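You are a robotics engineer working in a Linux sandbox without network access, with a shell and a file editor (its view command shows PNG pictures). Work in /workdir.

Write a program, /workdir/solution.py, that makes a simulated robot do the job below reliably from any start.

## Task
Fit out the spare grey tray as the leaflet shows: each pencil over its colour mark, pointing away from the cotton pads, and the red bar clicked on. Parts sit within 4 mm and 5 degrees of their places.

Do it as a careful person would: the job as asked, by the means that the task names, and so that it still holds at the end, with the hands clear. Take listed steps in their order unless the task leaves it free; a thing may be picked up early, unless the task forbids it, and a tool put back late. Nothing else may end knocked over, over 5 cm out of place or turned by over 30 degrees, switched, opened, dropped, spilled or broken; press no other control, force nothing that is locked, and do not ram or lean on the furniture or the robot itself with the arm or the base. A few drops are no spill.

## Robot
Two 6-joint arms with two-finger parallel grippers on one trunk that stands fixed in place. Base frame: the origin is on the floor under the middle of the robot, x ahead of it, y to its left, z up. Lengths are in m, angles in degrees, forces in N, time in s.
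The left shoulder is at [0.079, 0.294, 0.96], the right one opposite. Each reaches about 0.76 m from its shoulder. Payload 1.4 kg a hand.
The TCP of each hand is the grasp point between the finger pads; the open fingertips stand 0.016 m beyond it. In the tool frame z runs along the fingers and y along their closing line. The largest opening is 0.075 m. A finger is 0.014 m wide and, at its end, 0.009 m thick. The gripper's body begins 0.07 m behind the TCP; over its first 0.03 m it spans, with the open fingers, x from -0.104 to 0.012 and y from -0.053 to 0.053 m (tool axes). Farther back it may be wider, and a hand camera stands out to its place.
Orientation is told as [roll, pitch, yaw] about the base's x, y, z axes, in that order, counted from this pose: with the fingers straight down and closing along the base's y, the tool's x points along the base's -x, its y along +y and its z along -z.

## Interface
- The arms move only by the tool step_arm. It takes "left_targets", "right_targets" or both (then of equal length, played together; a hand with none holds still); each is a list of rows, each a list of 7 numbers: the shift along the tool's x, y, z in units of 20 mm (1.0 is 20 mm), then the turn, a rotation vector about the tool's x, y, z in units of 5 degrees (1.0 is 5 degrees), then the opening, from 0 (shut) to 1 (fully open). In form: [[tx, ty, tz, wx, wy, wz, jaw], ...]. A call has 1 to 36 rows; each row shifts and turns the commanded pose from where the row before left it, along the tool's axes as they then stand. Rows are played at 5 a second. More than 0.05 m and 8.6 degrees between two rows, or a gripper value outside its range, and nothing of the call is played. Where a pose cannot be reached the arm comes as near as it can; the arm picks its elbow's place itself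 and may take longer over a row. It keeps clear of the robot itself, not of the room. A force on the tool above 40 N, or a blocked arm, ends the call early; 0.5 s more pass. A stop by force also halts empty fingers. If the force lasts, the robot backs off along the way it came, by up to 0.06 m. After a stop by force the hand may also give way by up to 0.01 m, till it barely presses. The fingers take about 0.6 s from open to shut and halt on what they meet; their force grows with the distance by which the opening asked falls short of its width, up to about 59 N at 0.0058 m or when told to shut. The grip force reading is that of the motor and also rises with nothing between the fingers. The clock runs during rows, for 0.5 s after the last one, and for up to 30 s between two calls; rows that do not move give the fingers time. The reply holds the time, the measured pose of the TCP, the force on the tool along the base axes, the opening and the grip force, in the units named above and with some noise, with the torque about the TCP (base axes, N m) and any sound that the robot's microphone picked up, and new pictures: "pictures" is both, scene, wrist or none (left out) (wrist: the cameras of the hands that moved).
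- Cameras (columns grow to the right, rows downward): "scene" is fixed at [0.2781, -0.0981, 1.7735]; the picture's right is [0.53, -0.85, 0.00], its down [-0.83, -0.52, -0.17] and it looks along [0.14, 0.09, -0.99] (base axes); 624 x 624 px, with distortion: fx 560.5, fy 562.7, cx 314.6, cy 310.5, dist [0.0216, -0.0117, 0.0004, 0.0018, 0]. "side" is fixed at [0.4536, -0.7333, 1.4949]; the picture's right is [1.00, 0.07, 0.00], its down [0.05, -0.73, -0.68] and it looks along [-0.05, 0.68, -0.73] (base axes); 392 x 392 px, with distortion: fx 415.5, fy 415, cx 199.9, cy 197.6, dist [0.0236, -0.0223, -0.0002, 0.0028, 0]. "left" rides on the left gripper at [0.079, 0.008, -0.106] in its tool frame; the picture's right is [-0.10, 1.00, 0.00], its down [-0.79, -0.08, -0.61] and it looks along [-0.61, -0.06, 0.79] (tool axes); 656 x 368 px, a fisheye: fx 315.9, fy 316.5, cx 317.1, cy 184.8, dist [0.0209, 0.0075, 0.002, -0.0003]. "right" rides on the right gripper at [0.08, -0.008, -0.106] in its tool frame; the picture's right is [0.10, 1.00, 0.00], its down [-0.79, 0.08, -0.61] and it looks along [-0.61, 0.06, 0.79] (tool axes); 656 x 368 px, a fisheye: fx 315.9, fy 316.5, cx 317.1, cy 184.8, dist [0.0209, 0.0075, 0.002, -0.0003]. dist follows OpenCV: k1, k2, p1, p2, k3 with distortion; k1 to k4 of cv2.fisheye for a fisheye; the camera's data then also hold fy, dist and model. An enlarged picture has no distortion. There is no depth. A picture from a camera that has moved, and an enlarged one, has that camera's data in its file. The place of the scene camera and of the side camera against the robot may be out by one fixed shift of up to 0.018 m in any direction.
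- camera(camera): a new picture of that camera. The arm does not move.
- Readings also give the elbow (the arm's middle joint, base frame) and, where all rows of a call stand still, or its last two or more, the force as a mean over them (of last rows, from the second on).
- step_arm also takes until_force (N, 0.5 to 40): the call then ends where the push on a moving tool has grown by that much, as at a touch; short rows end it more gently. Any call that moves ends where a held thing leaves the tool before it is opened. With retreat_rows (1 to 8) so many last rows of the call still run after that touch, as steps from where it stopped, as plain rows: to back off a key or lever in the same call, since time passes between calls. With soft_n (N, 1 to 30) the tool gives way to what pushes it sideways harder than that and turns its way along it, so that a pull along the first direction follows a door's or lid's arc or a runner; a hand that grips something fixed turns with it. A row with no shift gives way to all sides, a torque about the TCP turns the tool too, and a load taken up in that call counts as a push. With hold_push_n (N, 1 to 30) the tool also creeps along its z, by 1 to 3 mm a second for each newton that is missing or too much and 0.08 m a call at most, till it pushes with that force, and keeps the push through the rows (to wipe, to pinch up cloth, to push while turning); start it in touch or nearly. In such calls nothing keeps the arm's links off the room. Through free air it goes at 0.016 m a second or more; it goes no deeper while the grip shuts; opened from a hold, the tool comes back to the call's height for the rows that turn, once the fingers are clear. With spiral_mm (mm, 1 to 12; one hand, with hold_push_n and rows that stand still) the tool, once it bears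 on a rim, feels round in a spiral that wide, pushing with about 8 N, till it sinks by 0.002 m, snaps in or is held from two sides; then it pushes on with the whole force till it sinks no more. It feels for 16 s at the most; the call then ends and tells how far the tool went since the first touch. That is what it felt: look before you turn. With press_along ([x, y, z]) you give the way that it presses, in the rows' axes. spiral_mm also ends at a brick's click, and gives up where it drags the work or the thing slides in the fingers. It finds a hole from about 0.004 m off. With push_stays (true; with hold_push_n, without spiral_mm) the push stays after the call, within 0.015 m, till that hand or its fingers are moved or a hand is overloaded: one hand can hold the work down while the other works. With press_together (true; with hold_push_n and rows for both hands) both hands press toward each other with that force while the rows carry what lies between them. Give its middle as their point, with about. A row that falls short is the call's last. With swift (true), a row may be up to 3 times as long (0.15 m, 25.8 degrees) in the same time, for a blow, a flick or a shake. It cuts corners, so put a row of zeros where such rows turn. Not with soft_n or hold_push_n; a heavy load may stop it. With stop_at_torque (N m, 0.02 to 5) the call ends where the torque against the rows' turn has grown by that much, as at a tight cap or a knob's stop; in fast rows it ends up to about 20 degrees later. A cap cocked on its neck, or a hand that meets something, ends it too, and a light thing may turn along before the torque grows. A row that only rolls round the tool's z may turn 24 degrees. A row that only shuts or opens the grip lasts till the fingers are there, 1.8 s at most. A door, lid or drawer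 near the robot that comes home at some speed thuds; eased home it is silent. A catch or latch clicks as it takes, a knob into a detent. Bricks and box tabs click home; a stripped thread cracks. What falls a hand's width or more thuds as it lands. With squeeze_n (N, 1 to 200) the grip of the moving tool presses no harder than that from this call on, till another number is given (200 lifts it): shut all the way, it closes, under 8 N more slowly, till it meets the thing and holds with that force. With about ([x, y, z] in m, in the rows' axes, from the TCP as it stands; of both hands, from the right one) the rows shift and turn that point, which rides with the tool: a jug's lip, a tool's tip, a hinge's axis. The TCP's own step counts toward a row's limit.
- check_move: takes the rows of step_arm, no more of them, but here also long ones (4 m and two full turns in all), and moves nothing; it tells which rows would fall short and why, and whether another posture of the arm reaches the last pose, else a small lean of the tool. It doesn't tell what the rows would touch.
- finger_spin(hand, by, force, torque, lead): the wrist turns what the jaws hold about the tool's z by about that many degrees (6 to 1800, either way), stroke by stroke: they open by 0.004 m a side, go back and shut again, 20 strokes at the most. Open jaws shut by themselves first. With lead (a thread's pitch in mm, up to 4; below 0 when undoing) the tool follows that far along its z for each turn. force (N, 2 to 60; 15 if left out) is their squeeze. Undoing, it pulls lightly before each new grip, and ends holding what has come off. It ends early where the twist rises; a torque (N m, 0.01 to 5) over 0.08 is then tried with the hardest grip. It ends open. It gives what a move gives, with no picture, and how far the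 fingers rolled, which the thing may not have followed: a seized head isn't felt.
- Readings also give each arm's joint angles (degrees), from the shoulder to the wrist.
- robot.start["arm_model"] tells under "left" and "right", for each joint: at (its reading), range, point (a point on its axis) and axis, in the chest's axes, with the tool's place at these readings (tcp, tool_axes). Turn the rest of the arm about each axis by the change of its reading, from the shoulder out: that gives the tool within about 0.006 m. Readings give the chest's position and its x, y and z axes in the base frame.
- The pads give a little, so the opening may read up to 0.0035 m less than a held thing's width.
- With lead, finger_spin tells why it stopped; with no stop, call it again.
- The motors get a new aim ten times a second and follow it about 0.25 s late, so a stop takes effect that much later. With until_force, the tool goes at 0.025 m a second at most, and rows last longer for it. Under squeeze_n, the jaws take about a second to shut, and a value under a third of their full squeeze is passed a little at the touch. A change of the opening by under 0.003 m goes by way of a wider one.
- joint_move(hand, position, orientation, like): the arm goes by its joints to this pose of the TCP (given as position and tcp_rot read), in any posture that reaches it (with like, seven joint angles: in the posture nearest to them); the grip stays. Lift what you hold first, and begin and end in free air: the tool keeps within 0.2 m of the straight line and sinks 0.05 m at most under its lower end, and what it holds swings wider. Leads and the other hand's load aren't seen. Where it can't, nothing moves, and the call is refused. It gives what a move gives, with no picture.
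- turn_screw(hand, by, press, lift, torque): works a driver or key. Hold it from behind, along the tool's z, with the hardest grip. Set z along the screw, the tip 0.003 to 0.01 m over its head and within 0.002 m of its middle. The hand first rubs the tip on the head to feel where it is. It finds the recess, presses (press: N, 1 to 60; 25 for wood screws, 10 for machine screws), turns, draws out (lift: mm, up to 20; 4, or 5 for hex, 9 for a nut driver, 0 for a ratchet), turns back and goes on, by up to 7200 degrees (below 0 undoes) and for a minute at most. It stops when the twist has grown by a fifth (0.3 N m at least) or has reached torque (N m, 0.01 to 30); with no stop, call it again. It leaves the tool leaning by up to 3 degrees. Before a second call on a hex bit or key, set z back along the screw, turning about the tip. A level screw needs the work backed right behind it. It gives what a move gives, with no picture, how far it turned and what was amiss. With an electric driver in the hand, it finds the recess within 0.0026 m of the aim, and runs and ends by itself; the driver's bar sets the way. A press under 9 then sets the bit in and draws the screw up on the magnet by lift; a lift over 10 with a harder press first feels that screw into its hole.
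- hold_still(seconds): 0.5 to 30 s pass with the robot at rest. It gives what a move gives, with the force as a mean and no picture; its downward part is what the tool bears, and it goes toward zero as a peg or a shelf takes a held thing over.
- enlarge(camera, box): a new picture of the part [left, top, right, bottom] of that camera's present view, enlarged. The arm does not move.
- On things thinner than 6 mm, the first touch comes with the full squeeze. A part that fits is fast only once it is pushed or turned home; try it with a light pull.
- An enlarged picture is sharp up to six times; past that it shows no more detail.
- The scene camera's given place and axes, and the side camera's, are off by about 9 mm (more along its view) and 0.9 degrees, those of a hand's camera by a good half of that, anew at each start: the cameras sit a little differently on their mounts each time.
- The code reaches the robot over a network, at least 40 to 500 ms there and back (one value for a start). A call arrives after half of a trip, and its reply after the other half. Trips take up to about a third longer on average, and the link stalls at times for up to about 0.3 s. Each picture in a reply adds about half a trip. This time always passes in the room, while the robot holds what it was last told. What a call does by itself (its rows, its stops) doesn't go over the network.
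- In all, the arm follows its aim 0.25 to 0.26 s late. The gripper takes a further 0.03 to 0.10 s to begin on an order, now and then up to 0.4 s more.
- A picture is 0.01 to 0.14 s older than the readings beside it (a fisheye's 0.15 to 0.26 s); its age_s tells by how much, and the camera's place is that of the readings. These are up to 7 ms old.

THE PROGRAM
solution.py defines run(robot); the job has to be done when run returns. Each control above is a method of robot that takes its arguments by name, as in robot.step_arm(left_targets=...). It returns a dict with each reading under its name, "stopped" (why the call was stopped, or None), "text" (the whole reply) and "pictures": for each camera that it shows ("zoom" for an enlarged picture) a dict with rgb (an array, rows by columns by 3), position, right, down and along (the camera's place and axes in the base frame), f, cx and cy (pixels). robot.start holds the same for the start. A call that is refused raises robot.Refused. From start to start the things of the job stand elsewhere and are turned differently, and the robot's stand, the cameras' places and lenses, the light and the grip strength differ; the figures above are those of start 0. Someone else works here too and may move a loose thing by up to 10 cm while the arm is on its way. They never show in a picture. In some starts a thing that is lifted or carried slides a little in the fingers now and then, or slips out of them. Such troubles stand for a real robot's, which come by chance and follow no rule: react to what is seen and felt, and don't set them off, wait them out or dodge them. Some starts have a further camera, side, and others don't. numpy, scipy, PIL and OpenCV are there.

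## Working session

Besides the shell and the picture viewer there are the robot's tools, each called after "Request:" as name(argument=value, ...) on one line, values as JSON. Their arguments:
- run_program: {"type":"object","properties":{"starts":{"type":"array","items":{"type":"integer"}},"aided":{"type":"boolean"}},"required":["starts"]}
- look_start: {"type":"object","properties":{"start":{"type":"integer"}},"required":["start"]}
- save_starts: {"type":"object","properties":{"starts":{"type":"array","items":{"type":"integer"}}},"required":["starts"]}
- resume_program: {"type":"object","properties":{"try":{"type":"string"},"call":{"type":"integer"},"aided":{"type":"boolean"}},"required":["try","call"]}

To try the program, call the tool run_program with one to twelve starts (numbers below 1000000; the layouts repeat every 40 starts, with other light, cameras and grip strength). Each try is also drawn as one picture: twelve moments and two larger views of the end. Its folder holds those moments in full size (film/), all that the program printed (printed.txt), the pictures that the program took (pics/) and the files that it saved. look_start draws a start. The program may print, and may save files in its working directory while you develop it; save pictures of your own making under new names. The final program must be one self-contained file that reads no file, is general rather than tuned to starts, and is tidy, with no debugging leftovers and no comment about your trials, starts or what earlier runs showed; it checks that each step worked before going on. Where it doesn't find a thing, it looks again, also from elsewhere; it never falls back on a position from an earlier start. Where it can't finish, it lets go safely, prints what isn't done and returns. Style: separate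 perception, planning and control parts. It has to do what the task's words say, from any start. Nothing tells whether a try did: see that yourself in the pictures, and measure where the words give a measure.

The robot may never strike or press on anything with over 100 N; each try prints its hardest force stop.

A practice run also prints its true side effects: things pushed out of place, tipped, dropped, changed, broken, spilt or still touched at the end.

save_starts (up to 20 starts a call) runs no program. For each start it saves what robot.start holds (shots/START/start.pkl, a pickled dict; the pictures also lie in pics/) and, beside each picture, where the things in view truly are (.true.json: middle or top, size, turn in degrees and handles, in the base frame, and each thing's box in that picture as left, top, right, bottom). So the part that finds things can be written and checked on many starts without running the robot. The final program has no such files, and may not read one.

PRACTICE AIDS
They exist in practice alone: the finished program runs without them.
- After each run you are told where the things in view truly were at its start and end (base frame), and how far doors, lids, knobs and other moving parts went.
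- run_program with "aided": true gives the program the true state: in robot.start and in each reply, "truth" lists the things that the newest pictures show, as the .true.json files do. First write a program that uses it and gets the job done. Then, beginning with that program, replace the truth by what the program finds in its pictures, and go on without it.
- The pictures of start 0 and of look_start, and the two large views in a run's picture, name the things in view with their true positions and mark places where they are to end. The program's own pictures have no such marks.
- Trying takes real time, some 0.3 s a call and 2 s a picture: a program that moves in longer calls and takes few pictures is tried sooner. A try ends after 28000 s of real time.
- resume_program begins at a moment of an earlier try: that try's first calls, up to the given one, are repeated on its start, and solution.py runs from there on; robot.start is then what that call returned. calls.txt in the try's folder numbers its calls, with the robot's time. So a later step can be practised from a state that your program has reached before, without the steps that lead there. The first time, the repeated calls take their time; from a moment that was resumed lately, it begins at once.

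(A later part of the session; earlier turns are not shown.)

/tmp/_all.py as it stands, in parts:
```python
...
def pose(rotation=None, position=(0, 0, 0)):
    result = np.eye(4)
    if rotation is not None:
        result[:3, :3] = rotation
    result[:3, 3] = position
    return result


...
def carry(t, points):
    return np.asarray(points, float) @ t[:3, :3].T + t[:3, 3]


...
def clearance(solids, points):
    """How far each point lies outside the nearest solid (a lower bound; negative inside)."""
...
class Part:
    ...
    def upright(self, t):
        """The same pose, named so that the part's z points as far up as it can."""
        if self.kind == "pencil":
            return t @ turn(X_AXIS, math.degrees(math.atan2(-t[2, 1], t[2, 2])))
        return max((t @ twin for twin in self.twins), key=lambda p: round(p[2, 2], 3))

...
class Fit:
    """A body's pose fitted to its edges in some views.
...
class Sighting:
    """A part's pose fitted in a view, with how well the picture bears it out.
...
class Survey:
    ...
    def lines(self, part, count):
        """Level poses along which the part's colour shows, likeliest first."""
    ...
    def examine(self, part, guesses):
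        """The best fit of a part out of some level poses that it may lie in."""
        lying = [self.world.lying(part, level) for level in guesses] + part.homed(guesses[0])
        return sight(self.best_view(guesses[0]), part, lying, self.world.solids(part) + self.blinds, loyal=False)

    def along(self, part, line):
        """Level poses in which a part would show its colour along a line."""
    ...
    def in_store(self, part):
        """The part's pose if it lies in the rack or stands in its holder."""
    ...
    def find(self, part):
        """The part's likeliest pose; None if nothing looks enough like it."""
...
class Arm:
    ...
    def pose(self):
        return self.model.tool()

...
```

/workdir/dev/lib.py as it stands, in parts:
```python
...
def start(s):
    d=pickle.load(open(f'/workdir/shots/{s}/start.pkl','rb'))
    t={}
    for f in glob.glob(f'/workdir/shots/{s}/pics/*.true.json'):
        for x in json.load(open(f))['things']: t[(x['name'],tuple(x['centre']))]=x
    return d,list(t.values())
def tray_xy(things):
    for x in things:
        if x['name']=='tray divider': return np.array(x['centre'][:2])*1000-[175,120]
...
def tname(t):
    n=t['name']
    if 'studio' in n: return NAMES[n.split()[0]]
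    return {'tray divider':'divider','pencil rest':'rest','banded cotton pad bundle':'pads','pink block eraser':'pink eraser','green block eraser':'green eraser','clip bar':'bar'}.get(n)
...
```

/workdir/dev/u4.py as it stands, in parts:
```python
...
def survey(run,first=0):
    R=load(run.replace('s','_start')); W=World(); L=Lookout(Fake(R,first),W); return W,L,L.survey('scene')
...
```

```bash
cd /workdir && cat src/50_arm.py; cat dev/dbg.py; cat dev/u2.py; cat dev/u5.py; cat dev/err3.py; cat dev/build.py
```

```text
# ======================================================================
# Control: the arms
# ======================================================================


class Setback(Exception):
    """A step has not worked and has to be begun anew."""


class OutOfReach(Setback):
    """An arm has come as near to a pose as it can."""


class Arm:
    """Moves a hand through true poses in the board's frame, leading each joint by its friction.

    `part` is what the hand holds, `grasp` how it holds it, and `idle` tells that the fingers stand
    wide open and clear of things. A move that is cut short is a Setback.
    """

    LEAST_STEP = 0.12

    def __init__(self, robot, hand):
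        self.robot, self.hand = robot, hand
        self.kinematics = Kinematics(robot.start, hand)
        self.command = tool_reading(robot.start, hand)
        lens = inverse(self.command) @ View(robot.start["pictures"][hand]).given
        self.model = HandModel(self.kinematics, lens, self.kinematics.solve(self.command))
        self.lag = Lag(self.kinematics)
        self.jaw, self.part, self.grasp, self.heard, self.idle = FULL_OPENING, None, None, "", True
        self._note(robot.start)

    @property
    def pose(self):
        return self.model.tool()

    @property
    def part_pose(self):
        return self.pose @ inverse(self.grasp.hold)

    @property
    def latched(self):
        """Tells whether a clip has been heard to take, and has not been heard to come off since."""
        return max(self.heard.rfind("snap"), self.heard.rfind("click")) > self.heard.rfind("pop")

    @property
    def load(self):
        """The solids of what the hand holds, in the tool's frame."""
        return placed(self.part.solids, inverse(self.grasp.hold)) if self.part else []

    def points(self):
        """Points on the hand and its load, in the tool's frame."""
        load = [carry(inverse(self.grasp.hold), self.part.points)] if self.part else []
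        return np.vstack([*hand_points(math.ceil(max(self.opening, self.jaw))), *load])

    def _note(self, reply, path=()):
        self.reply = reply
        self.opening = reply[self.hand + "_opening"] * 1000
        self.heard += str(reply.get("heard", ""))
        self.model.pass_through([*path, self.kinematics.solve(tool_reading(reply, self.hand))])

    def anchor(self):
        """Makes the commanded pose the one that the arm stands at, a little off the robot's body if need be."""
        for _ in range(4):
            self.command = tool_reading(self.reply, self.hand)
            angles = Rotation.from_matrix((self.command @ DOWN)[:3, :3]).as_euler("xyz", degrees=True)
            try:
                self._note(self.robot.joint_move(hand=self.hand, position=(self.command[:3, 3] / 1000).tolist(),
                                                 orientation=angles.tolist()))
                if not self.reply["stopped"]:
                    return
            except self.robot.Refused:
                rows = [self._row(shift(6, 0, 3) @ self.command) for _ in range(3)]
                self._note(self.robot.step_arm(**{self.hand + "_targets": rows}))

    def _row(self, command):
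        step, self.command = step_of(inverse(self.command) @ command), command
        return np.r_[step[:3] / 20, step[3:] / 5, self.jaw / FULL_OPENING].tolist()

    def _play(self, rows, path=(), **options):
        """Plays rows that lead along a path of joint readings."""
        for first in range(0, len(rows), 36):
            reply = self.robot.step_arm(**{self.hand + "_targets": rows[first:first + 36]}, **options)
            if reply["stopped"] or any("out of reach" in key for key in reply):
                self._note(reply)
                self.anchor()
                raise Setback(reply["stopped"]) if reply["stopped"] else OutOfReach(f"the {self.hand} arm falls short")
            self._note(reply, path[first:first + 36][:-1])

    def follow(self, path, learn=True):
        """Takes the joint readings along a path, and learns from what is left how far to lead them."""
        joints, way, run, commands = self.model.joints, np.zeros(6), np.zeros(6), [self.command]
        for wanted in path:
            moving = np.abs(wanted - joints) > self.LEAST_STEP
            step = np.where(moving, wanted - joints, 0)
            run = np.where(step * way < 0, 0, run) + np.abs(step)
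            joints, way = joints + step, np.where(moving, np.sign(step), way)
            aim = self.kinematics.within_limits(joints + self.lag.expected(joints, way))
            commands += between(commands[-1], self.kinematics.forward(aim), 48, 8.4)
        self._play([self._row(command) for command in commands[1:]], path)
        if learn:
            self.lag.learn(joints, way * (run > 0.5), aim - self.model.joints, np.linalg.norm(run))

    def swing(self, joints):
        """Turns all joints evenly to some readings."""
        count = int(np.abs(joints - self.model.joints).max() / 5) + 1
        self.follow(np.linspace(self.model.joints, joints, count + 1)[1:])

    def move(self, targets, pace=10.0, learn=True):
        """Goes in straight lines through true poses, `pace` mm a row."""
        poses = [self.pose]
        for target in targets:
            poses += between(poses[-1], target, pace, min(7.0, pace / 3))
        joints, play, path = self.model.joints, self.model.play, []
        for t in poses[1:]:
            link = self.model.joints_for(t)
            play = np.clip(play - (link - joints - play), -self.model.BACKLASH, self.model.BACKLASH)
            joints = link - play
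            path.append(joints)
        self.follow(path, learn)

    def creep(self, *targets):
        """A slow move that may touch things. Tells how far (mm) the hand has stayed above its aim."""
        self.move(targets, 3.5, learn=False)
        return (self.pose - targets[-1])[2, 3]

    def settle(self, target, tolerance):
        """Repeats the last bit of a move that has ended too far off along one of the board's axes."""
        for _ in range(3):
            if np.any(np.abs(self.pose - target)[:3, 3] > tolerance):
                self.creep(target)

    def press(self, force, shifts=()):
        """Pushes straight down with a force (N) for a moment, and goes on pushing through some level shifts.

        The wrist gives way to the friction, so the command is led on until the hand has followed.
        It ends early where the hand drops off what it pushes on, and tells how far it came until then.
        """
        push = {"hold_push_n": force, "press_along": (-self.command[2, :3]).tolist()}
        self._play([self._row(self.command)] * 10, **push)
        start, come = self.pose, np.zeros(3)
        for step in np.repeat(shifts, 3, axis=0):
            miss = (step - come) * (1, 1, 0)
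            if miss @ unit(step) > min(8, np.linalg.norm(shifts[-1]) / 6):
                aim = shift(*miss @ self.model.base[:3, :3]) @ self.command
                self._play([self._row(command) for command in between(self.command, aim, 6, 8)], **push)
                if (self.pose - start)[2, 3] < come[2] - 4:
                    break
                come = (self.pose - start)[:3, 3]
        self.anchor()
        return come * (1, 1, 0)

    def _ease(self):
        """Rows after which the joints rest within their friction, pressing on nothing."""
        joints = self.model.joints
        middle = joints + self.lag.expected(joints, np.zeros(6))
        band = 0.5 * np.abs(joints + self.lag.expected(joints, np.ones(6)) - middle)
        eased = np.clip(self.kinematics.solve(self.command), middle - band, middle + band)
        return [self._row(command) for command in between(self.command, self.kinematics.forward(eased), 48, 8.4)]

    def set_jaw(self, opening, ease=True, **options):
        """Opens or shuts the fingers, by default once the joints have eased."""
        rows = self._ease() if ease else []
        self.jaw, self.idle = float(np.clip(opening, 0, FULL_OPENING)), False
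        self._play(rows + [self._row(self.command)], **options)

    def open_wide(self, *targets):
        """Opens the hand as far as the chest leaves room for, here and at some poses that it is to go to."""
        opening = next((opening for opening in (FULL_OPENING, 62, 50, 40) if all(
            chest_room(self.model, t, np.vstack(hand_points(int(opening)))) > 15 for t in (self.pose, *targets))), 30)
        if opening != self.jaw:
            self.set_jaw(opening)
        self.idle = True

    def picture(self):
        """A picture from the hand at rest, with the camera's pose as the readings give it."""
        self._play(self._ease(), pictures="wrist")
        view = View(self.reply["pictures"][self.hand])
        view.pose = self.model.camera()
        return view


class Crew:
    """Both arms: the one at work is routed over all obstacles, the other waits at the side."""

    GATE, PARK = (340, 280, 1000, 0), (60, 560, 1010, 90)

    def __init__(self, robot, world):
        self.world, self.parked = world, set()
        self.arms = {hand: Arm(robot, hand) for hand in ("left", "right")}
        self.models = {hand: arm.model for hand, arm in self.arms.items()}

    @staticmethod
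    def _joints(arm, station):
        x, y, z, yaw = station
        side = 1 if arm.hand == "left" else -1
        return arm.kinematics.solve(shift(x, side * y, z) @ turn(Z_AXIS, side * yaw) @ DOWN)

    @property
    def latched(self):
        return any(arm.latched for arm in self.arms.values())

    def forget_sounds(self):
        for arm in self.arms.values():
            arm.heard = ""

    def at_work(self):
        return [arm for arm in self.arms.values() if arm not in self.parked]

    def nearest(self):
        """The arm that is at work, or else the one whose shoulder is nearer to the tray."""
        return min(self.at_work() or self.arms.values(), key=lambda arm: np.linalg.norm(arm.model.stand[:2, 3]))

    def beside(self, arm):
        """The solids of the other hand and its load, if it is at work too."""
        return [solid for other in self.at_work() if other is not arm
                for solid in placed(sum(hand_solids(other.opening), []) + other.load, other.pose)]

    def swing_aside(self, arm):
        """Parks an arm that stands high over the table."""
        arm.swing(self._joints(arm, self.PARK))
        self.parked.add(arm)

    def park(self, arm):
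        if arm not in self.parked:
            self.travel(arm, arm.model.tool_at(self._joints(arm, self.GATE)))
            self.swing_aside(arm)

    def call_up(self, hand=None):
        """Gives the work area to one arm, or clears it."""
        for arm in self.at_work():
            if arm.hand != hand:
                self.park(arm)
        return self.arms.get(hand)

    def travel(self, arm, target):
        if arm in self.parked:
            self.parked.remove(arm)
            arm.swing(self._joints(arm, self.GATE))
        if arm.idle:
            arm.open_wide(target)
        way = route(arm.model, target, arm.points(), self.world.obstacles() + self.beside(arm))
        arm.follow([arm.model.joints_for(t) for t in way])
        if arm.idle:
            arm.open_wide()
import pickle,time,traceback
np.set_printoptions(precision=1,suppress=True,linewidth=170)
T0=time.time(); REC=[]; SIGHTS=[]; STATE={'n':0,'t':0,'truth':None,'origin':None,'sight':None,'tag':''}
def pr(*a): print('[%d %.0f]'%(STATE['n'],STATE['t']),*a,file=open('out.txt','a'))
def f1(v): return '('+' '.join('%.1f'%x for x in v)+')'
class Spy:
    def __init__(s,r):
        s.r=r; s.start=r.start; s.Refused=r.Refused; REC.append(('start',{},s.strip(r.start)))
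        for t in s.things(r.start):
            if t['name']=='tray divider': STATE['origin']=np.array(t['centre'])*1000-[175,120,13]
    @staticmethod
    def things(x):
        t=x.get('truth') or []
        return t.get('things',[]) if isinstance(t,dict) else t
    @staticmethod
    def strip(x):
        x=dict(x); x['pictures']={k:{a:b for a,b in v.items() if a!='rgb'} for k,v in x.get('pictures',{}).items()}; return x
    def __getattr__(s,n):
        def f(**k):
            x=getattr(s.r,n)(**k); STATE['n']+=1; STATE['t']=x.get('time_s',STATE['t']); REC.append((n,k,s.strip(x)))
            if x.get('pictures'):
                STATE['truth']=s.things(x)
                for t in STATE['truth']:
                    if t['name']=='spare grey tray': STATE['origin']=np.r_[np.array(t['centre'][:2])*1000,748]
            if x.get('stopped'): pr('STOPPED',x['stopped'])
            extra=[q for q in x if not q.startswith(('left_','right_','chest')) and q not in('stopped','text','time_s','pictures','truth','taken','stops so far') and 'times;' not in q and 'joints allow' not in q]
            if extra: pr('EXTRA',[(q,x[q]) for q in extra])
            if 'hold_push_n' in k: pr('    push',*[(f1(np.array(x[h+'_position'])*1000),f1(x[h+'_tcp_rot']),f1(x[h+'_wrist_force'])) for h in('left','right') if h+'_targets' in k][0])
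            return x
        return f
NAMES={'red':'carmine','orange':'tangerine','yellow':'lemon','green':'leaf','turquoise':'turquoise','blue':'cobalt','purple':'plum','pink':'blush','divider':'divider','rest':'rest','pads':'cotton','green eraser':'green block','pink eraser':'pink block','bar':'clip bar'}
def true_off(part,P):
    if STATE['origin'] is None: return ''
    c=[(np.array(t['centre'])*1000-STATE['origin']-P[:3,3],t) for t in STATE['truth'] or [] if NAMES[part.material] in t['name'] and 'centre' in t]
    if not c: return ''
    e,t=min(c,key=lambda q:np.linalg.norm(q[0]))
    return 'TRUE-est '+f1(e)+' tilt %d h%d'%(t['tilt'],round(1000*(t['foot_top_z'][1]-t['foot_top_z'][0])))
def overlay(view,fits,name):
    im=np.clip((view.rgb/255.)**.75*255,0,255).astype(np.uint8); im=cv2.resize(im,None,fx=1.5,fy=1.5,interpolation=cv2.INTER_CUBIC)
    for f,P,c in fits:
        k=0
        for o in getattr(f,'outlines',[]):
            m=f.matched[k:k+len(o.points)];k+=len(o.points)
            for p,ok in zip(view.project(carry(P,o.points)),m):
                q=((p+.5)*1.5-.5)*16; cv2.circle(im,(int(q[0]),int(q[1])),16,c if ok else (255,0,255),-1,cv2.LINE_AA,4)
    cv2.putText(im,name,(5,18),0,.6,(255,255,255),1); cv2.imwrite('o%03d.jpg'%STATE['n'],im[...,::-1],[1,85])
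def wrapm(cls,name,after=None,before=None):
    f=getattr(cls,name); static=isinstance(cls.__dict__[name],staticmethod)
    def g(*a,**k):
        b=before(*a,**k) if before else None
        r=f(*a,**k)
        if after: after(r,b,*a,**k)
        return r
    setattr(cls,name,staticmethod(g) if static else g)
def err(a,b): return np.r_[(a-b)[:3,3],np.degrees(vector_of(a@inverse(b)))]
def gdesc(g):
    h=g.hold; tip=carry(h,(0,0,16)); return '%s tip%s z%s w%.1f'%(g.hand[0],f1(tip),f1(h[:3,2]*10),g.width)
_sight=sight
def sight(view,part,guesses,*a,**k):
    s=_sight(view,part,guesses,*a,**k); STATE.setdefault('sights',[]).append((s,guesses[0][0])); return s
_Fit=Fit
class Fit(_Fit):
    def __init__(s,*a,**k): _Fit.__init__(s,*a,**k); STATE['fit']=s
_Sighting=Sighting
class Sighting(_Sighting):
    def __init__(s,*a,**k): _Sighting.__init__(s,*a,**k); s.fit=STATE['fit']; s.count=s.fit.count
_Fix=CameraFix
class CameraFix(_Fix):
    def __init__(s,*a,**k): _Fix.__init__(s,*a,**k); s.fit=STATE['fit']; STATE.setdefault('fixes',[]).append(s)
def snap(L,v,tag,part,**more):
    w=L.world
    SIGHTS.append(dict(tag=tag,n=v.n,pose=v.pose,tool=v.tool,opening=v.opening,hand=v.side,part=w.parts.index(part),parts=[(p.pose,p.seated,p.fitted) for p in w.parts],**more)); STATE['sights']=[]
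def b_look(L,arm,*a): STATE['fixes']=[]; return arm.pose
def a_look(v,b,L,arm,*a,**k):
    fix=v.fix=max(STATE['fixes'],key=lambda f:f.share); v.n=STATE['n']; v.tool=arm.pose; v.opening=arm.opening; v.side=arm.hand
    pr(' look',arm.hand[0],'%.2f'%fix.share,fix.count,('' if v.fixed else 'UNFIXED')+(' MULTI' if len(STATE['fixes'])>1 else ''),f1((arm.pose-b)[:3,3]),'open %.1f'%arm.opening)
    overlay(v,[(fix.fit,np.eye(4),(0,255,255))],'look')
def a_sight(tag,getpart):
    def f(r,b,L,v,*a,**k):
        part=getpart(*a); ok=r is not None and r is not False and getattr(r,'likely',True)
        if not STATE['sights']: return pr(' ',tag,part.name,'nothing FAILED')
        s,g=STATE['sights'][-1] if ok else STATE['sights'][0]
        pr(' ',tag,part.name,'sh %.2f n %d g %.2f'%(s.share,s.count,s.mean_gain),'d',f1(step_of(inverse(g)@s.pose)),('' if s.likely else 'UNSURE') if ok else 'FAILED','WIDE' if len(STATE['sights'])>1 else '',true_off(part,s.pose))
        overlay(v,[(v.fix.fit,np.eye(4),(0,255,255)),(s.fit,s.fit.pose,(0,255,0))],tag+' '+part.name)
    return f
wrapm(Lookout,'look',a_look,b_look)
wrapm(Lookout,'track',a_sight('track',lambda p:p),lambda L,v,p:snap(L,v,'track',p))
wrapm(Lookout,'in_hand',a_sight('in_hand',lambda A:A.part),lambda L,v,A:snap(L,v,'in_hand',A.part,hold=A.grasp.hold))
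wrapm(Lookout,'offered',a_sight('offered',lambda A,w:A.part),lambda L,v,A,w:snap(L,v,'offered',A.part,hold=A.grasp.hold,where=w,gopen=A.opening))
wrapm(Lookout,'in_place',a_sight('in_place',lambda p,*a:p),lambda L,v,p,*a:snap(L,v,'in_place',p))
wrapm(Lookout,'locate',lambda r,b,L,s,parts:[pr('  located',p.name,None if p.pose is None else f1(step_of(p.pose)),p.seated) for p in parts if not p.seated or len(parts)<5])
wrapm(Lookout,'survey',lambda r,b,L,c:pr('survey',c,r is not None and f1(step_of(L.board))))
wrapm(Planner,'plan',lambda r,b,*a:pr('  plan',*(('%.1f'%r.cost,gdesc(r.grasp),'open %.0f'%r.opening if isinstance(r,Pick) else 'DRAG '+f1(r.shifts[-1])+str(len(r.shifts)),'swing '+f1(step_of(inverse(a[0].part.pose)@r.tool@inverse(r.grasp.hold))[3:])) if r else [None])))
wrapm(Arm,'creep',lambda r,b,A,*t:pr('   creep',f1(err(A.pose,t[-1])),'F',f1(A.reply[A.hand+'_wrist_force'])))
wrapm(Arm,'press',lambda r,b,A,f,*s:pr('   press',f,f1(err(A.pose,b)),A.part and f1(step_of(A.part_pose)),repr(A.heard)),lambda A,f,*s:A.pose)
wrapm(Arm,'set_jaw',lambda r,b,A,o,**k:o<75 and pr('   jaw %.1f -> %.1f'%(o,A.opening),A.reply[A.hand+'_grip_force'],f1((A.pose-b)[:3,3])),lambda A,o,**k:A.pose)
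wrapm(Fitter,'fit',None,lambda J,p:pr('=====',p.name,'r%.0f'%(time.time()-T0),*[f1(inverse(m.base)[:3,3]) for m in J.crew.models.values()]))
PLANS={}
def dump_plan(P,*a):
    PLANS[STATE['n']]=dict(part=P.world.parts.index(P.part),parts=[(p.pose,p.seated,p.fitted,[tuple(g) for g in p.tried]) for p in P.world.parts],models={h:{k:copy.deepcopy(v) for k,v in m.__dict__.items() if k!='kinematics'} for h,m in P.models.items()},arg=[tuple(x) for x in a[:1] if x])
wrapm(Planner,'__init__',lambda r,b,P,*a:dump_plan(P))
wrapm(Fitter,'lower',None,lambda A,t:pr('  lower',f1(step_of(inverse(A.part.goal)@t))))
wrapm(Fitter,'hand_over',None,lambda J,A,m:pr('  HANDOVER',f1(step_of(m.place)),gdesc(m.grasp)))
wrapm(Fitter,'nest',None,lambda J,A,t:pr('  nest',f1(step_of(inverse(A.part.goal)@t))))
wrapm(Part,'seen_at',lambda r,b,p,t:pr('  SEEN',p.name,p.fitted,t is not None and f1(step_of(inverse(p.goal)@p.upright(t))),t is not None and true_off(p,p.goal).replace('-est','')))
wrapm(Fitter,'free_hands',None,lambda J:pr('  free_hands'))
wrapm(Scout,'review',None,lambda J:pr('===== review'))
wrapm(Scout,'calibrate',lambda r,b,J,h:pr('mount',f1(step_of(inverse(J.crew.models[h].lens)@J.crew.models[h].mount)),'off',f1(J.crew.models[h].state[2])))
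_print=print
_run=run
def run(robot):
    globals()['print']=lambda *a,**k:_print(*a,**k) if k else pr('PRINT',*a)
    try: _run(Spy(robot))
    except Exception: pr('CRASH',traceback.format_exc())
    pr('END r%.0f'%(time.time()-T0)); pickle.dump(REC,open('rec.pkl','wb')); pickle.dump(SIGHTS,open('sights.pkl','wb')); pickle.dump(PLANS,open('plans.pkl','wb'))
wrapm(Scout,'study',lambda r,b,S,p:pr('  STUDY',p.name,r,p.pose is not None and f1(step_of(p.pose)),p.pose is not None and true_off(p,p.pose)))
wrapm(Scout,'search',None,lambda S,p:pr('  SEARCH',p.name))
exec(open('/workdir/dev/plib.py').read())
def gd(g): return g.hand[0]+'%d'%np.degrees(np.arccos(np.clip(-g.hold[:3,2]@g.face[:3,2],-1,1)))+':'
kinds=os.environ.get('K','rest bar').split()
def trace(W,M,p):
    txt=''
    for leg in range(4):
        P=Planner(W,M,p); k=P.plan()
        if k is None: txt+='NOPLAN'; break
        if isinstance(k,Drag):
            txt+='D%.0f(%d,%d)'%(k.cost,*k.shifts[-1,:2])+gd(k.grasp); p.pose=W.resting(p,shift(*k.shifts[-1])@levelled(p.pose)); continue
        o=P.onward(k.grasp); sw=step_of(inverse(k.grasp.face)@inverse(p.pose)@k.tool@inverse(k.grasp.hold)@k.grasp.face)
        txt+=gd(k.grasp)+"%.0f"%k.cost+"r%.0f"%sw[3]*bool(abs(sw[3])>5)+"k%.0f"%sw[5]*bool(abs(sw[5])>5)+'w%.0f'%k.grasp.width+'z%.0f'%(k.grasp.face[:3,2]@carry(k.grasp.hold,(0,0,16)))
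        if isinstance(o,Handover): txt+='H'; o=P.onward(o.grasp)
        if o.final: break
        txt+='S'; p.pose=o.place
    return txt
if __name__=='__main__':
  for s in map(int,sys.argv[1:]):
    W,M,O=setup(s); out=[]; T0=time.time()
    for p in W.parts:
        if p.material in kinds or p.kind in kinds:
            at='(%d,%d,%d|%d)'%(*p.pose[:3,3],heading(p.pose[:3,0])%180)
            out.append(p.name[:2]+at+trace(W,M,p))
        p.pose=p.goal
    print(s,O[:2].round(),' '.join(out),'%.0fs'%(time.time()-T0),flush=True)
exec(open('/workdir/dev/u4.py').read().split("if __name__")[0])
def f1(v): return '('+' '.join('%.0f'%x for x in v)+')'
_S=Sighting.__init__;_F=Fit.__init__;LAST={}
def fi(s,*a,**k): _F(s,*a,**k); LAST['f']=s
def si(s,*a,**k): _S(s,*a,**k); s.count=LAST['f'].count; s.missed=LAST['f'].missed
Fit.__init__=fi; Sighting.__init__=si
for run in sys.argv[1:]:
    W,L,S=survey(run); print(run)
    for p in reversed(W.parts):
        g=S.in_store(p)
        if g is None:
            txt=[]
            for line in S.lines(p,3):
                s=S.examine(p,S.along(p,line)); txt.append('%s z%.0f sh%.2f n%d g%.2f'%(f1(s.pose[:2,3]),s.pose[2,3],s.share,s.count,s.mean_gain))
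            g=S.find(p); print('  ',p.name[:8],' | '.join(txt),'=>',g and f1(g.pose[:3,3]))
        p.pose=g and p.upright(g.pose)
# subset job; pretend once that the bar has popped off
_let_go=Fitter.let_go; DONE=set()
def let_go(J,arm,put):
    p=arm.part
    _let_go(J,arm,put)
    if p.kind=='bar' and put.final and not DONE: DONE.add(1); arm.heard+='pop'; pr('  ERR fake pop')
Fitter.let_go=let_go
def close(J):
    P=J.world.parts; bar=P[-1]
    if bar.tried and bar.pose is None: J.scout.search(bar)
    J.complete(P[1:4]+[P[7],P[10]]); J.fitter.fit(bar)
Job.close=close
import glob,sys
parts=[open(f).read().rstrip('\n') for f in sorted(glob.glob('/workdir/src/*.py'))]
parts+=[open('/workdir/dev/'+n+'.py').read().rstrip('\n') for n in sys.argv[1:]]
s='\n\n\n'.join(parts)+'\n'
compile(s,'solution.py','exec')
open('/workdir/solution.py','w').write(s); print(len(s.splitlines()),'lines')
```

```bash
cd /workdir && cat dev/u4.py; cat dev/plib.py; ls runs | awk -F_ '{print $1}' | uniq -c | tail -15; ls runs | grep -E '^0(3[5-9]|40)'; cat src/30_view.py | head -70
```

```text
exec(open('/workdir/dev/rlib.py').read())
class Fake:
    def __init__(s,R,first=0):
        s.start=R[0][2]; s.it=iter([x for n,k,x in R[first:] if n in('camera','enlarge')])
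    def camera(s,**k): x=next(s.it); return {'pictures':{c:pic(p) for c,p in x['pictures'].items()}}
    enlarge=camera
def survey(run,first=0):
    R=load(run.replace('s','_start')); W=World(); L=Lookout(Fake(R,first),W); return W,L,L.survey('scene')
if __name__=='__main__':
    ims=[]
    for run in sys.argv[1:]:
        W,L,S=survey(run); v=S.views[-1]; print(run,step_of(L.board))
        b=carry(inverse(L.board),(0,0,740))
        ims.append(planeview(v,(b[0],b[1],-8),(0,-1,0),(1,0,0),(-700,600),(60,800),0.8,grid=100,gain=1.2))
    save('a',tile(ims,1))
exec(open('/workdir/dev/lib.py').read())
def desc(W,p,g):
    h=g.hold; tip=carry(h,(0,0,16)); sg=1 if h[0,0]>0 else -1
    return '%s off%+d lean%+d'%(g.hand[0],tip[0]*sg,-np.degrees(np.arcsin(h[0,2]))*sg)
def setup(s):
    d,T=start(s); O=np.r_[tray_xy(T),748]; W=World(); M={}
    for h in('left','right'):
        K=Kinematics(d,h); M[h]=HandModel(K,shift(79,8,-106),K.solve(tool_reading(d,h))); M[h].begin(shift(*O))
    rests=[t for t in T if tname(t)=='rest']
    for p in W.parts:
        if p.kind=='pencil': p.pose=shift(RACK_X[RACK.index(p.material)],RACK_Y,RACK_Z)@turn(Z_AXIS,90 if p.material in('turquoise','orange') else -90); continue
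        t=rests.pop() if p.material=='rest' else [t for t in T if tname(t)==p.material][0]
        p.pose=W.resting(p,tpose(t,O)@turn(X_AXIS,90 if t['tilt']>60 else 0))
    return W,M,O
      1 025
      1 026
      1 027
      1 028
     12 029
      1 031
     12 032
      1 033
      5 034
      1 035
      4 036
      2 037
     12 038
      5 039
     10 040
035_start14
036_start14
036_start2
036_start25
036_start7
037_start40
037_start43
038_start41
038_start44
038_start46
038_start47
038_start48
038_start49
038_start51
038_start52
038_start54
038_start57
038_start63
038_start65
039_start44
039_start46
039_start47
039_start48
039_start54
040_start100
040_start106
040_start108
040_start82
040_start85
040_start88
040_start90
040_start93
040_start95
040_start98
# ======================================================================
# Perception: pictures and the fit of models to their edges
# ======================================================================

PIXEL_ORIGIN = 0.5
EDGE_NOISE = 0.6


class View:
    """One picture, its lens and its camera's pose: as read (`given`) and as found (`pose`)."""

    def __init__(self, picture):
        axes = np.column_stack([picture["right"], picture["down"], picture["along"]])
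        u, _, vt = np.linalg.svd(axes)
        self.given = pose(u @ vt, np.array(picture["position"]) * 1000)
        self.pose = self.given
        self.rgb = np.asarray(picture["rgb"])
        self.tone = np.log(self.rgb.astype(np.float32) + 8)
        self.size = np.array(self.rgb.shape[1::-1])
        self.focal = np.array([picture["f"], picture.get("fy", picture["f"])], float)
        self.centre = np.array([picture["cx"], picture["cy"]], float) - PIXEL_ORIGIN
        self.dist = np.array(picture.get("dist", [0] * 5), float)
        self.fisheye = picture.get("model") == "fisheye"

    def lens(self, points):
        """Pixels of points that are given in the camera's frame."""
        x, y, z = np.moveaxis(points, -1, 0)
        k = self.dist
        if self.fisheye:
            r = np.hypot(x, y) + 1e-9
            a = np.arctan2(r, z)
            a2 = np.minimum(a * a, 2.5)
            scale = a * (1 + a2 * (k[0] + a2 * (k[1] + a2 * (k[2] + a2 * k[3])))) / r
            u, v = x * scale, y * scale
        else:
            z = np.maximum(z, 1e-3)
            x, y = x / z, y / z
            r2 = np.minimum(x * x + y * y, 1.5)
            scale = 1 + r2 * (k[0] + r2 * (k[1] + r2 * k[4]))
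            u = x * scale + 2 * k[2] * x * y + k[3] * (r2 + 2 * x * x)
            v = y * scale + 2 * k[3] * x * y + k[2] * (r2 + 2 * y * y)
        return np.stack([u, v], -1) * self.focal + self.centre

    def project(self, points):
        return self.lens(carry(inverse(self.pose), points))

    def rays(self, pixels):
        """Directions, in the frame of `pose`, in which pixels look."""
        flat = (pixels - self.centre) / self.focal
        for _ in range(4):
            if self.fisheye:
                a = np.linalg.norm(flat, axis=-1, keepdims=True)
                ray = np.concatenate([unit(flat) * np.sin(a), np.cos(a)], -1)
            else:
                ray = np.concatenate([flat, np.ones_like(flat[..., :1])], -1)
            flat = flat + 0.97 * (pixels - self.lens(ray)) / self.focal
        return unit(ray) @ self.pose[:3, :3].T

    def shows(self, pixels, margin=2):
        inside = ((pixels >= margin) & (pixels <= self.size - 1 - margin)).all(-1)
        if self.fisheye:
            inside &= np.linalg.norm((pixels - self.centre) / self.focal, axis=-1) < 1.06
        return inside

    def sample(self, pixels):
        """Log colours at a grid or a list of pixels."""
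        grid = np.float32(pixels if pixels.ndim == 3 else pixels[None])
        tones = cv2.remap(self.tone, grid[..., 0], grid[..., 1], cv2.INTER_LINEAR,
                          borderMode=cv2.BORDER_REPLICATE)
        return tones.reshape(pixels.shape[:-1] + (3,))
```

```bash
cd /workdir && cat src/31_fit.py src/32_locate.py
```

```text
def tone_of(materials, normals):
    """The expected log colour of faces, up to the picture's own brightness and cast."""
    return np.array([TONES[m] for m in materials]) - SIDE_SHADE * (1 - normals[:, 2:].clip(0, 1))


def shade_split(tones):
    """Log colours as two hue values and a brightness that counts for less."""
    r, g, b = np.moveaxis(tones, -1, 0)
    return np.stack([(r - g) * 0.7, (r + g - 2 * b) * 0.41, (r + g + b) * 0.2], -1)


class Outline:
    """Points on those edges of a body at which a view should show a change of colour or shade."""

    def __init__(self, view, solids, body_pose, scenery, spacing=6.0):
        body = placed(solids, body_pose)
        eye = view.pose[:3, 3]
        points, tangents, inward, owners = self._edge_points(view, body, eye, spacing)
        pixels = view.project(points)
        along = unit(view.project(points + 0.2 * tangents) - pixels)
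        normals = along[:, ::-1] * [1, -1]
        normals *= -np.sign(((view.project(points + 0.2 * inward) - pixels) * normals).sum(1))[:, None]

        everything = body + list(scenery)
        names = np.array([s.material for s in everything] + [UNKNOWN])
        probes = pixels + np.array([-0.5, -1.6, 0.6, 2.0])[:, None, None] * normals
        index, ranges, faces = cast(everything, eye, view.rays(probes.reshape(-1, 2)))
        seen, ranges, faces = names[index].reshape(4, -1), ranges.reshape(4, -1), faces.reshape(4, -1, 3)
        own = np.linalg.norm(points - eye, axis=1)
        slack = 1.0 + 6 * own / view.focal[0]
        keep = ((seen[0] == names[owners]) & (seen[1] == seen[0]) & (seen[2] == seen[3])
                & (seen[0] != UNKNOWN) & (seen[2] != UNKNOWN)
                & ((seen[2] != seen[0]) | np.isin(seen[0], CREASED))
                & (np.abs(ranges[0] - own) < 3 * slack) & (ranges[2] > own - slack))
        contrast = np.zeros((len(points), 3))
        if keep.any():
            contrast[keep] = shade_split(tone_of(seen[3][keep], faces[3][keep])
                                         - tone_of(seen[1][keep], faces[1][keep]))
        keep &= np.linalg.norm(contrast, axis=1) > 0.11
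        self.view, self.normals, self.contrast = view, normals[keep], contrast[keep]
        self.tolerance = 1.0 + 0.25 * view.focal[0] / own[keep]
        self.points, self.materials = carry(inverse(body_pose), points[keep]), seen[0][keep]
        self.faint = (seen[2] == seen[0])[keep]

    @staticmethod
    def _edge_points(view, body, eye, spacing):
        """Evenly spaced points on outlines and creases, their tangents, and the way into a face."""
        rows = []
        for i, solid in enumerate(body):
            if len(solid.edges):
                facing = solid.planes[:, :3] @ eye + solid.planes[:, 3] > 0
                front = facing[solid.sides]
                light = solid.planes[solid.sides, 2].clip(0, 1)
                creases = front.all(1) & (np.ptp(light, axis=1) > 0.5)
                useful = (front.sum(1) == 1) | creases
                lit = solid.sides[np.arange(len(front)), (front * (1 + light)).argmax(1)]
                rows.append((solid.edges[useful], solid.middles[lit[useful]], np.full(useful.sum(), i)))
        edges, middles, owners = map(np.concatenate, zip(*rows))
        shares = np.linspace(0, 1, 13)
        spans = edges[:, 1] - edges[:, 0]
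        track = view.project(edges[:, :1] + shares[:, None] * spans[:, None])
        run = np.linalg.norm(np.diff(track, axis=1), axis=2).clip(1e-6, 400)
        run = np.cumsum(np.pad(run, ((0, 0), (1, 0))), axis=1)
        which, places = [np.zeros(0, int)], [np.zeros(0)]
        for k in np.flatnonzero((run[:, -1] > 3) & view.shows(track, -60).any(1)):
            count = max(1, int(run[k, -1] / spacing))
            places.append(np.interp((np.arange(count) + 0.5) / count * run[k, -1], run[k], shares))
            which.append(np.full(count, k))
        which, places = np.concatenate(which), np.concatenate(places)
        points = edges[which, 0] + places[:, None] * spans[which]
        inside = view.shows(view.project(points), 4)
        points, which = points[inside], which[inside]
        return points, unit(spans[which]), unit(middles[which] - points), owners[which]

    def search(self, pixels, reach):
        """Offsets along the normals to the edges that look as expected, and which were found."""
        steps = np.arange(-math.ceil(reach) - 3, math.ceil(reach) + 3.1, 0.5)
        along = self.normals[:, ::-1] * [1, -1]
        line = pixels[:, None] + steps[None, :, None] * self.normals[:, None]
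        tones = sum(self.view.sample(line + k * along[:, None]) for k in (-1.2, 0, 1.2)) / 3
        before = (tones[:, 1:-11] + tones[:, 2:-10] + tones[:, 3:-9]) / 3
        after = (tones[:, 11:-1] + tones[:, 10:-2] + tones[:, 9:-3]) / 3
        change = shade_split(after - before)
        size = np.linalg.norm(self.contrast, axis=1)[:, None]
        match = (change * self.contrast[:, None]).sum(2) / size
        stray = np.sqrt(np.maximum((change ** 2).sum(2) - match ** 2, 0))
        score = (np.minimum(match, size + 0.1 * match) - 0.25 * (match - 1.8 * size).clip(0, 2 * size)
                 - 0.5 * stray) / size
        rows = np.arange(len(pixels))
        best = (score * (1 - 0.3 * (steps[6:-6] / (reach + 1)) ** 2)).argmax(1)
        colours = np.exp(tones)
        direction = unit(np.exp(after[rows, best]) - np.exp(before[rows, best]))
        slope = ((colours[:, 2:] - colours[:, :-2]) * direction[:, None]).sum(2)
        window = best[:, None] + 5 + np.arange(-3, 4)
        peak = window[rows, slope[rows[:, None], window].argmax(1)]
        window = peak[:, None] + np.arange(-2, 3)
        weight = np.maximum(slope[rows[:, None], window] - 0.4 * slope[rows, peak][:, None], 0) + 1e-9
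        offsets = (weight * steps[window + 1]).sum(1) / weight.sum(1)
        found = (score[rows, best] > np.minimum(0.22, 0.08 / size[:, 0])) & (match[rows, best] > 0.05)
        found &= self.view.shows(pixels, 3)
        return offsets, found


class Fit:
    """A body's pose fitted to its edges in some views.

    `spread` (6 x k) holds the small motions, in the body's frame, that the guess may be out by.
    `share` is the part of the edge points that lie on an edge of the picture after the fit;
    a crease, which the light may hide, does not count against it.
    """

    def __init__(self, views, solids, guess, spread, scenery, reach):
        self.guess, self.spread, self.pose = guess, np.asarray(spread, float), guess
        self.state = np.zeros(self.spread.shape[1])
        self.information = np.eye(len(self.state))
        self.share, self.count, self.missed = 0.0, 0, 0
        drawn = None
        for limit in self._reaches(reach):
            if drawn is None or self._moved(drawn) > 1.5:
                self.outlines = [Outline(v, solids, self.pose, scenery) for v in views]
                self.outlines = [o for o in self.outlines if len(o.points)]
                drawn = self.pose
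            if not self.outlines:
                return
            self._improve(limit)

    @staticmethod
    def _reaches(reach):
        while reach > 3:
            yield reach
            reach *= 0.6
        yield from (3, 2.5)

    def _moved(self, drawn):
        return np.percentile(np.linalg.norm(self._pixels(self.pose) - self._pixels(drawn), axis=1), 90)

    def _pixels(self, t):
        return np.concatenate([o.view.project(carry(t, o.points)) for o in self.outlines])

    def _pose_at(self, state):
        return self.guess @ nudge(self.spread @ state)

    def _improve(self, reach):
        normals = np.concatenate([o.normals for o in self.outlines])
        pixels = self._pixels(self.pose)
        searches = [o.search(o.view.project(carry(self.pose, o.points)), reach) for o in self.outlines]
        offsets, found = map(np.concatenate, zip(*searches))
        slopes = np.stack([((self._pixels(self._pose_at(self.state + 0.01 * e)) - pixels)
                            * normals).sum(1) / 0.01 for e in np.eye(len(self.state))], 1)
        _, group, sizes = np.unique(np.concatenate([o.materials for o in self.outlines]),
                                    return_inverse=True, return_counts=True)
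        trust = found / (1 + sizes[group] / 70) / (EDGE_NOISE + 0.15 * reach) ** 2
        step = np.zeros_like(self.state)
        for scale in np.geomspace(max(reach * 0.7, 1.0), max(reach * 0.25, 0.6), 6):
            weights = trust / (1 + ((offsets - slopes @ step) / scale) ** 2) ** 2
            self.information = slopes.T @ (weights[:, None] * slopes) + np.eye(len(step))
            step = np.linalg.solve(self.information, slopes.T @ (weights * offsets) - self.state)
        self.state = self.state + step
        self.pose = self._pose_at(self.state)
        tolerance = np.concatenate([o.tolerance for o in self.outlines])
        self.matched = found & (np.abs(offsets - slopes @ step) < tolerance)
        self.count = self.matched.sum()
        self.missed = (~self.matched & ~np.concatenate([o.faint for o in self.outlines])).sum()
        self.share = self.count / max(self.count + self.missed, 1)
class CameraFix:
    """A camera's pose in the board's frame, from the known things that its views show.

    `guess` and `covariance` (small motions in the camera's frame) tell what is known before;
    `riders` are things that move with the camera, in its frame.
    """

    def __init__(self, views, solids, guess, covariance, riders=(), reach=8.0):
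        for view in views:
            view.pose = guess
        spread = -adjoint(guess) @ np.linalg.cholesky(covariance)
        fit = Fit(views, solids, np.eye(4), spread, placed(riders, guess), reach)
        self.pose = inverse(fit.pose) @ guess
        self.share, self.count, self.missed = fit.share, fit.count, fit.missed
        back = np.linalg.inv(np.linalg.cholesky(covariance))
        self.information = back.T @ (fit.information - np.eye(6)) @ back
        for view in views:
            view.pose = self.pose


def silhouette(view, solids):
    """The pixels of a view that some solids cover."""
    columns, rows = view.size
    grid = np.stack(np.meshgrid(np.arange(0.0, columns, 4), np.arange(0.0, rows, 4)), -1)
    covered = cast(solids, view.pose[:3, 3], view.rays(grid.reshape(-1, 2)))[0] >= 0
    covered = ndimage.binary_dilation(covered.reshape(grid.shape[:2]))
    return np.kron(covered, np.ones((4, 4), bool))[:rows, :columns]


def overhead(view, frame, xs, ys, z, hidden):
    """A picture's log colours on a level grid (rows along y), and where the picture shows it."""
    grid = np.stack(np.broadcast_arrays(xs[None], ys[:, None], z), -1)
    pixels = view.project(carry(frame, grid))
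    shown = view.shows(pixels)
    columns, rows = np.int32(pixels[shown]).T
    shown[shown] = ~hidden[rows, columns]
    return view.sample(pixels), shown


def match_board(view, solids, yaws, reach, blinds=()):
    """Poses of a camera, best first, at which its picture lies best on the board's pattern.

    They are sought from the view's present pose, turned by `yaws` and shifted by up to `reach`.
    """
    cell = 4.0
    xs, ys = (np.arange(low - 12, high + 12, cell) for low, high in (BOARD_X, BOARD_Y))
    eye = np.array([0, 0, 1e5])
    grid = np.stack(np.broadcast_arrays(xs[None], ys[:, None], 0), -1).reshape(-1, 3)
    tones = np.array([TONES.get(s.material, TONES["wall"]) for s in solids])[cast(solids, eye, unit(grid - eye))[0]]
    pattern = cv2.GaussianBlur(np.float32(shade_split(tones).reshape(len(ys), len(xs), 3)), (0, 0), 0.7)
    wide_xs, wide_ys = (np.arange(v[0] - reach, v[-1] + reach, cell) for v in (xs, ys))
    hidden = silhouette(view, blinds)
    guesses = []
    for yaw in yaws:
        tones, shown = overhead(view, turn(Z_AXIS, yaw), wide_xs, wide_ys, 0, hidden)
        picture = np.float32(shade_split(tones))
        picture[~shown] = picture[shown].mean(0) if shown.any() else 0
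        scores = cv2.matchTemplate(picture, pattern, cv2.TM_CCOEFF_NORMED)
        _, score, _, (column, row) = cv2.minMaxLoc(scores)
        board = turn(Z_AXIS, yaw) @ shift(wide_xs[column] - xs[0], wide_ys[row] - ys[0])
        guesses.append((score, inverse(board) @ view.pose))
    return [guess for _, guess in sorted(guesses, key=lambda g: -g[0])[:4]]


def fit_mount(views, lens, opening):
    """A hand camera's pose on the tool, from the fingers in its views; None if they do not show."""
    scenery = [box((-3000, 3000), (-3000, 3000), (300, 310), "backdrop", False),
               box((-310, -300), (-3000, 3000), (-3000, 3000), "backdrop", False),
               box((-104, 14), (-80, 80), (-110, -54), UNKNOWN, False)]
    views = [copy.copy(view) for view in views]
    for view in views:
        view.pose = lens
    fingers, spread = finger_solids(opening), np.diag([4, 4, 4, 1, 1, 1])
    rough = max((Fit([view], fingers, np.eye(4), spread, scenery, 35) for view in views), key=lambda f: f.share)
    fit = Fit(views, fingers, rough.pose, spread, scenery, 6)
    return inverse(fit.pose) @ lens if fit.share > 0.55 else None
```

```bash
cd /workdir && cat dev/lib.py | head -60; cat dev/rlib.py; ls runs | grep -E '^0(29|32|34)' | tr '\n' ' '; ls shots | tr '\n' ' '
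```

```text
import glob,pickle,json,os,sys
from PIL import Image
_src=''.join(open(f).read()+'\n\n' for f in sorted(glob.glob('/workdir/src/*.py')))
open('/tmp/_all.py','w').write(_src)
exec(compile(_src,'/tmp/_all.py','exec'))
np.set_printoptions(precision=2,suppress=True,linewidth=170)
def save(name,im): Image.fromarray(np.ascontiguousarray(im)).save('/workdir/v/'+name+'.png')
def start(s):
    d=pickle.load(open(f'/workdir/shots/{s}/start.pkl','rb'))
    t={}
    for f in glob.glob(f'/workdir/shots/{s}/pics/*.true.json'):
        for x in json.load(open(f))['things']: t[(x['name'],tuple(x['centre']))]=x
    return d,list(t.values())
def tray_xy(things):
    for x in things:
        if x['name']=='tray divider': return np.array(x['centre'][:2])*1000-[175,120]
def tile(ims,n):
    h=max(i.shape[0] for i in ims);w=max(i.shape[1] for i in ims)
    ims=[np.pad(i,((0,h-i.shape[0]),(0,w-i.shape[1]),(0,0))) for i in ims]
    while len(ims)%n: ims.append(np.zeros_like(ims[0]))
    return np.vstack([np.hstack(ims[i:i+n]) for i in range(0,len(ims),n)])
def planeview(v,o,eu,ev,ur,vr,s,grid=10,gain=1.0):
    """rectify on plane o+u*eu+v*ev; u to the right, v upward"""
    us=np.arange(ur[0],ur[1],1/s); vs=np.arange(vr[1],vr[0],-1/s)
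    P=np.array(o,float)+us[None,:,None]*np.array(eu)+vs[:,None,None]*np.array(ev)
    px=v.project(P).astype(np.float32)
    im=cv2.remap(v.rgb,px[...,0],px[...,1],cv2.INTER_CUBIC)
    im=np.clip(im*gain,0,255).astype(np.uint8)
    if grid:
        for u in np.arange(np.ceil(ur[0]/grid)*grid,ur[1],grid):
            c=int(round((u-ur[0])*s)); im[::6,min(c,im.shape[1]-1)]=(0,255,255); cv2.putText(im,'%g'%u,(c+1,10),0,.35,(255,255,255),1)
        for w in np.arange(np.ceil(vr[0]/grid)*grid,vr[1],grid):
            r=int(round((vr[1]-w)*s)); im[min(r,im.shape[0]-1),::6]=(0,255,255); cv2.putText(im,'%g'%w,(0,r-1),0,.35,(255,255,255),1)
    return im
import time
def show(view,fits,scale=1,gamma=.8,cam=False):
    im=np.clip((view.rgb/255.)**gamma*255,0,255).astype(np.uint8)
    im=cv2.resize(im,None,fx=scale,fy=scale,interpolation=cv2.INTER_CUBIC)
    for f in fits:
        P=np.eye(4) if hasattr(f,'fit') else f.pose
        f=getattr(f,'fit',f); k=0
        for o in getattr(f,'outlines',[]):
            m=f.matched[k:k+len(o.points)];k+=len(o.points)
            if o.view is view:
                for p,ok in zip(view.project(carry(P,o.points)),m):
                    q=((p+.5)*scale-.5)*16
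                    cv2.circle(im,(int(q[0]),int(q[1])),16,(0,255,0) if ok else (255,0,255),-1,cv2.LINE_AA,4)
    return im
RACK=['yellow','purple','turquoise','red','pink','green','orange','blue']
def rack_solids():
    return sum([placed(pencil_solids(c),shift(x,RACK_Y,RACK_Z)@turn(Z_AXIS,90 if c in('turquoise','orange') else -90)) for c,x in zip(RACK,RACK_X)],[])
NAMES={'carmine':'red','tangerine':'orange','lemon':'yellow','leaf':'green','turquoise':'turquoise','cobalt':'blue','plum':'purple','blush':'pink'}
def tname(t):
    n=t['name']
    if 'studio' in n: return NAMES[n.split()[0]]
    return {'tray divider':'divider','pencil rest':'rest','banded cotton pad bundle':'pads','pink block eraser':'pink eraser','green block eraser':'green eraser','clip bar':'bar'}.get(n)
def tpose(t,O):
    n=tname(t)
    return shift(*(np.array(t['centre'])*1000-O))@turn(Z_AXIS,t['yaw']+(0 if n=='pads' or n in COLOURS else 90))
def tsolids(n):
exec(open('/workdir/dev/lib.py').read())
def load(run):
    """recorded calls with their pictures"""
    d=f'/workdir/runs/{run}'; R=pickle.load(open(d+'/rec.pkl','rb'))
    files={}
    for f in sorted(glob.glob(d+'/pics/*.png')): files.setdefault(f.split('_')[-1][:-4],[]).append(f)
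    for n,k,x in R:
        for c,p in x['pictures'].items():
            p['file']=files[c].pop(0) if files.get(c) else None
    return R
def pic(p): return dict(p,rgb=np.array(Image.open(p['file']).convert('RGB')))
def lags(R):
    st=R[0][2]; K={h:Kinematics(st,h) for h in('left','right')}; cmd={h:tool_reading(st,h) for h in K}; last=dict(cmd); out=[]
    for i,(n,k,x) in enumerate(R[1:],1):
        if n=='joint_move': h=k['hand']; cmd[h]=last[h]; out.append((i,h,None,None,None))
        if n=='step_arm':
            for h in K:
                if h+'_targets' in k:
                    P=[K[h].solve(cmd[h])]
                    for r in k[h+'_targets']:
                        cmd[h]=cmd[h]@nudge(np.r_[np.array(r[:3])*20,np.array(r[3:6])*5]); P.append(K[h].solve(cmd[h]))
                    out.append((i,h,np.array(P),K[h].solve(last[h]),K[h].solve(tool_reading(x,h))))
        if 'left_position' in x: last={h:tool_reading(x,h) for h in K}
    return K,out
029_start12 029_start14 029_start2 029_start20 029_start21 029_start22 029_start23 029_start24 029_start3 029_start5 029_start7 029_start8 032_start12 032_start14 032_start20 032_start21 032_start23 032_start24 032_start25 032_start26 032_start27 032_start28 032_start29 032_start8 034_start12 034_start14 034_start25 034_start26 034_start8 0 1 10 11 12 13 14 15 16 17 18 19 2 20 21 22 23 24 25 26 27 28 29 3 4 40 41 42 43 44 45 46 47 48 49 5 50 51 52 53 54 55 56 57 58 59 6 7 8 9 
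```

```bash
cd /workdir && cat > dev/u6.py <<'EOF'
exec(open('/workdir/dev/u4.py').read().split("if __name__")[0])
def f1(v): return '('+' '.join('%.0f'%x for x in v)+')'
_S=Sighting.__init__;_F=Fit.__init__;LAST={}
def fi(s,*a,**k): _F(s,*a,**k); LAST['f']=s
def si(s,*a,**k): _S(s,*a,**k); s.count=LAST['f'].count; s.missed=LAST['f'].missed
Fit.__init__=fi; Sighting.__init__=si
for run in sys.argv[1:]:
    W,L,S=survey(run); n=int(run.split('s')[1])%40
    d,T=start(n); O=np.r_[tray_xy(T),748]
    for p in reversed(W.parts):
        g=S.in_store(p)
        if g is None:
            tr=[np.array(t['centre'])*1000-O for t in T if tname(t)==p.material]
            for k,line in enumerate(S.lines(p,3)):
                s=S.examine(p,S.along(p,line)); e=min(np.linalg.norm((t-s.pose[:3,3])[:2]) for t in tr)
                wall=clearance([q for q in W.tray if q.material=='wall'],carry(s.pose,p.points)).min()
                print('C',run,p.material[:5].replace(' ','_'),k,'T' if e<20 else 'F','e%.0f'%e,f1(s.pose[:3,3]),'sh %.2f n %d g %.2f wall %.1f'%(s.share,s.count,s.mean_gain,wall),flush=True)
            g=S.find(p)
            e=g and min(np.linalg.norm((t-g.pose[:3,3])[:2]) for t in tr)
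            print('R',run,p.material[:5].replace(' ','_'),'NONE' if g is None else 'ok' if e<8 else 'WRONG %.0f'%e,flush=True)
        p.pose=g and p.upright(g.pose)
EOF
A=$(ls runs | grep -E '^(040|038)' | sed 's/_start/s/' | tr '\n' ' '); B=$(ls runs | grep -E '^(032|029)' | sed 's/_start/s/' | tr '\n' ' ')
export OMP_NUM_THREADS=1 OPENBLAS_NUM_THREADS=1
time (python dev/u6.py $A > /tmp/u6a.txt 2>&1 & python dev/u6.py $B > /tmp/u6b.txt 2>&1; wait); grep -h '^R' /tmp/u6a.txt /tmp/u6b.txt | grep -v ok; grep -hv '^[RC]' /tmp/u6a.txt /tmp/u6b.txt | tail -5
```

```text
Still running in the background as job /tmp/bash_jobs.1000/ab887c522fb6 (pid 8210).
```

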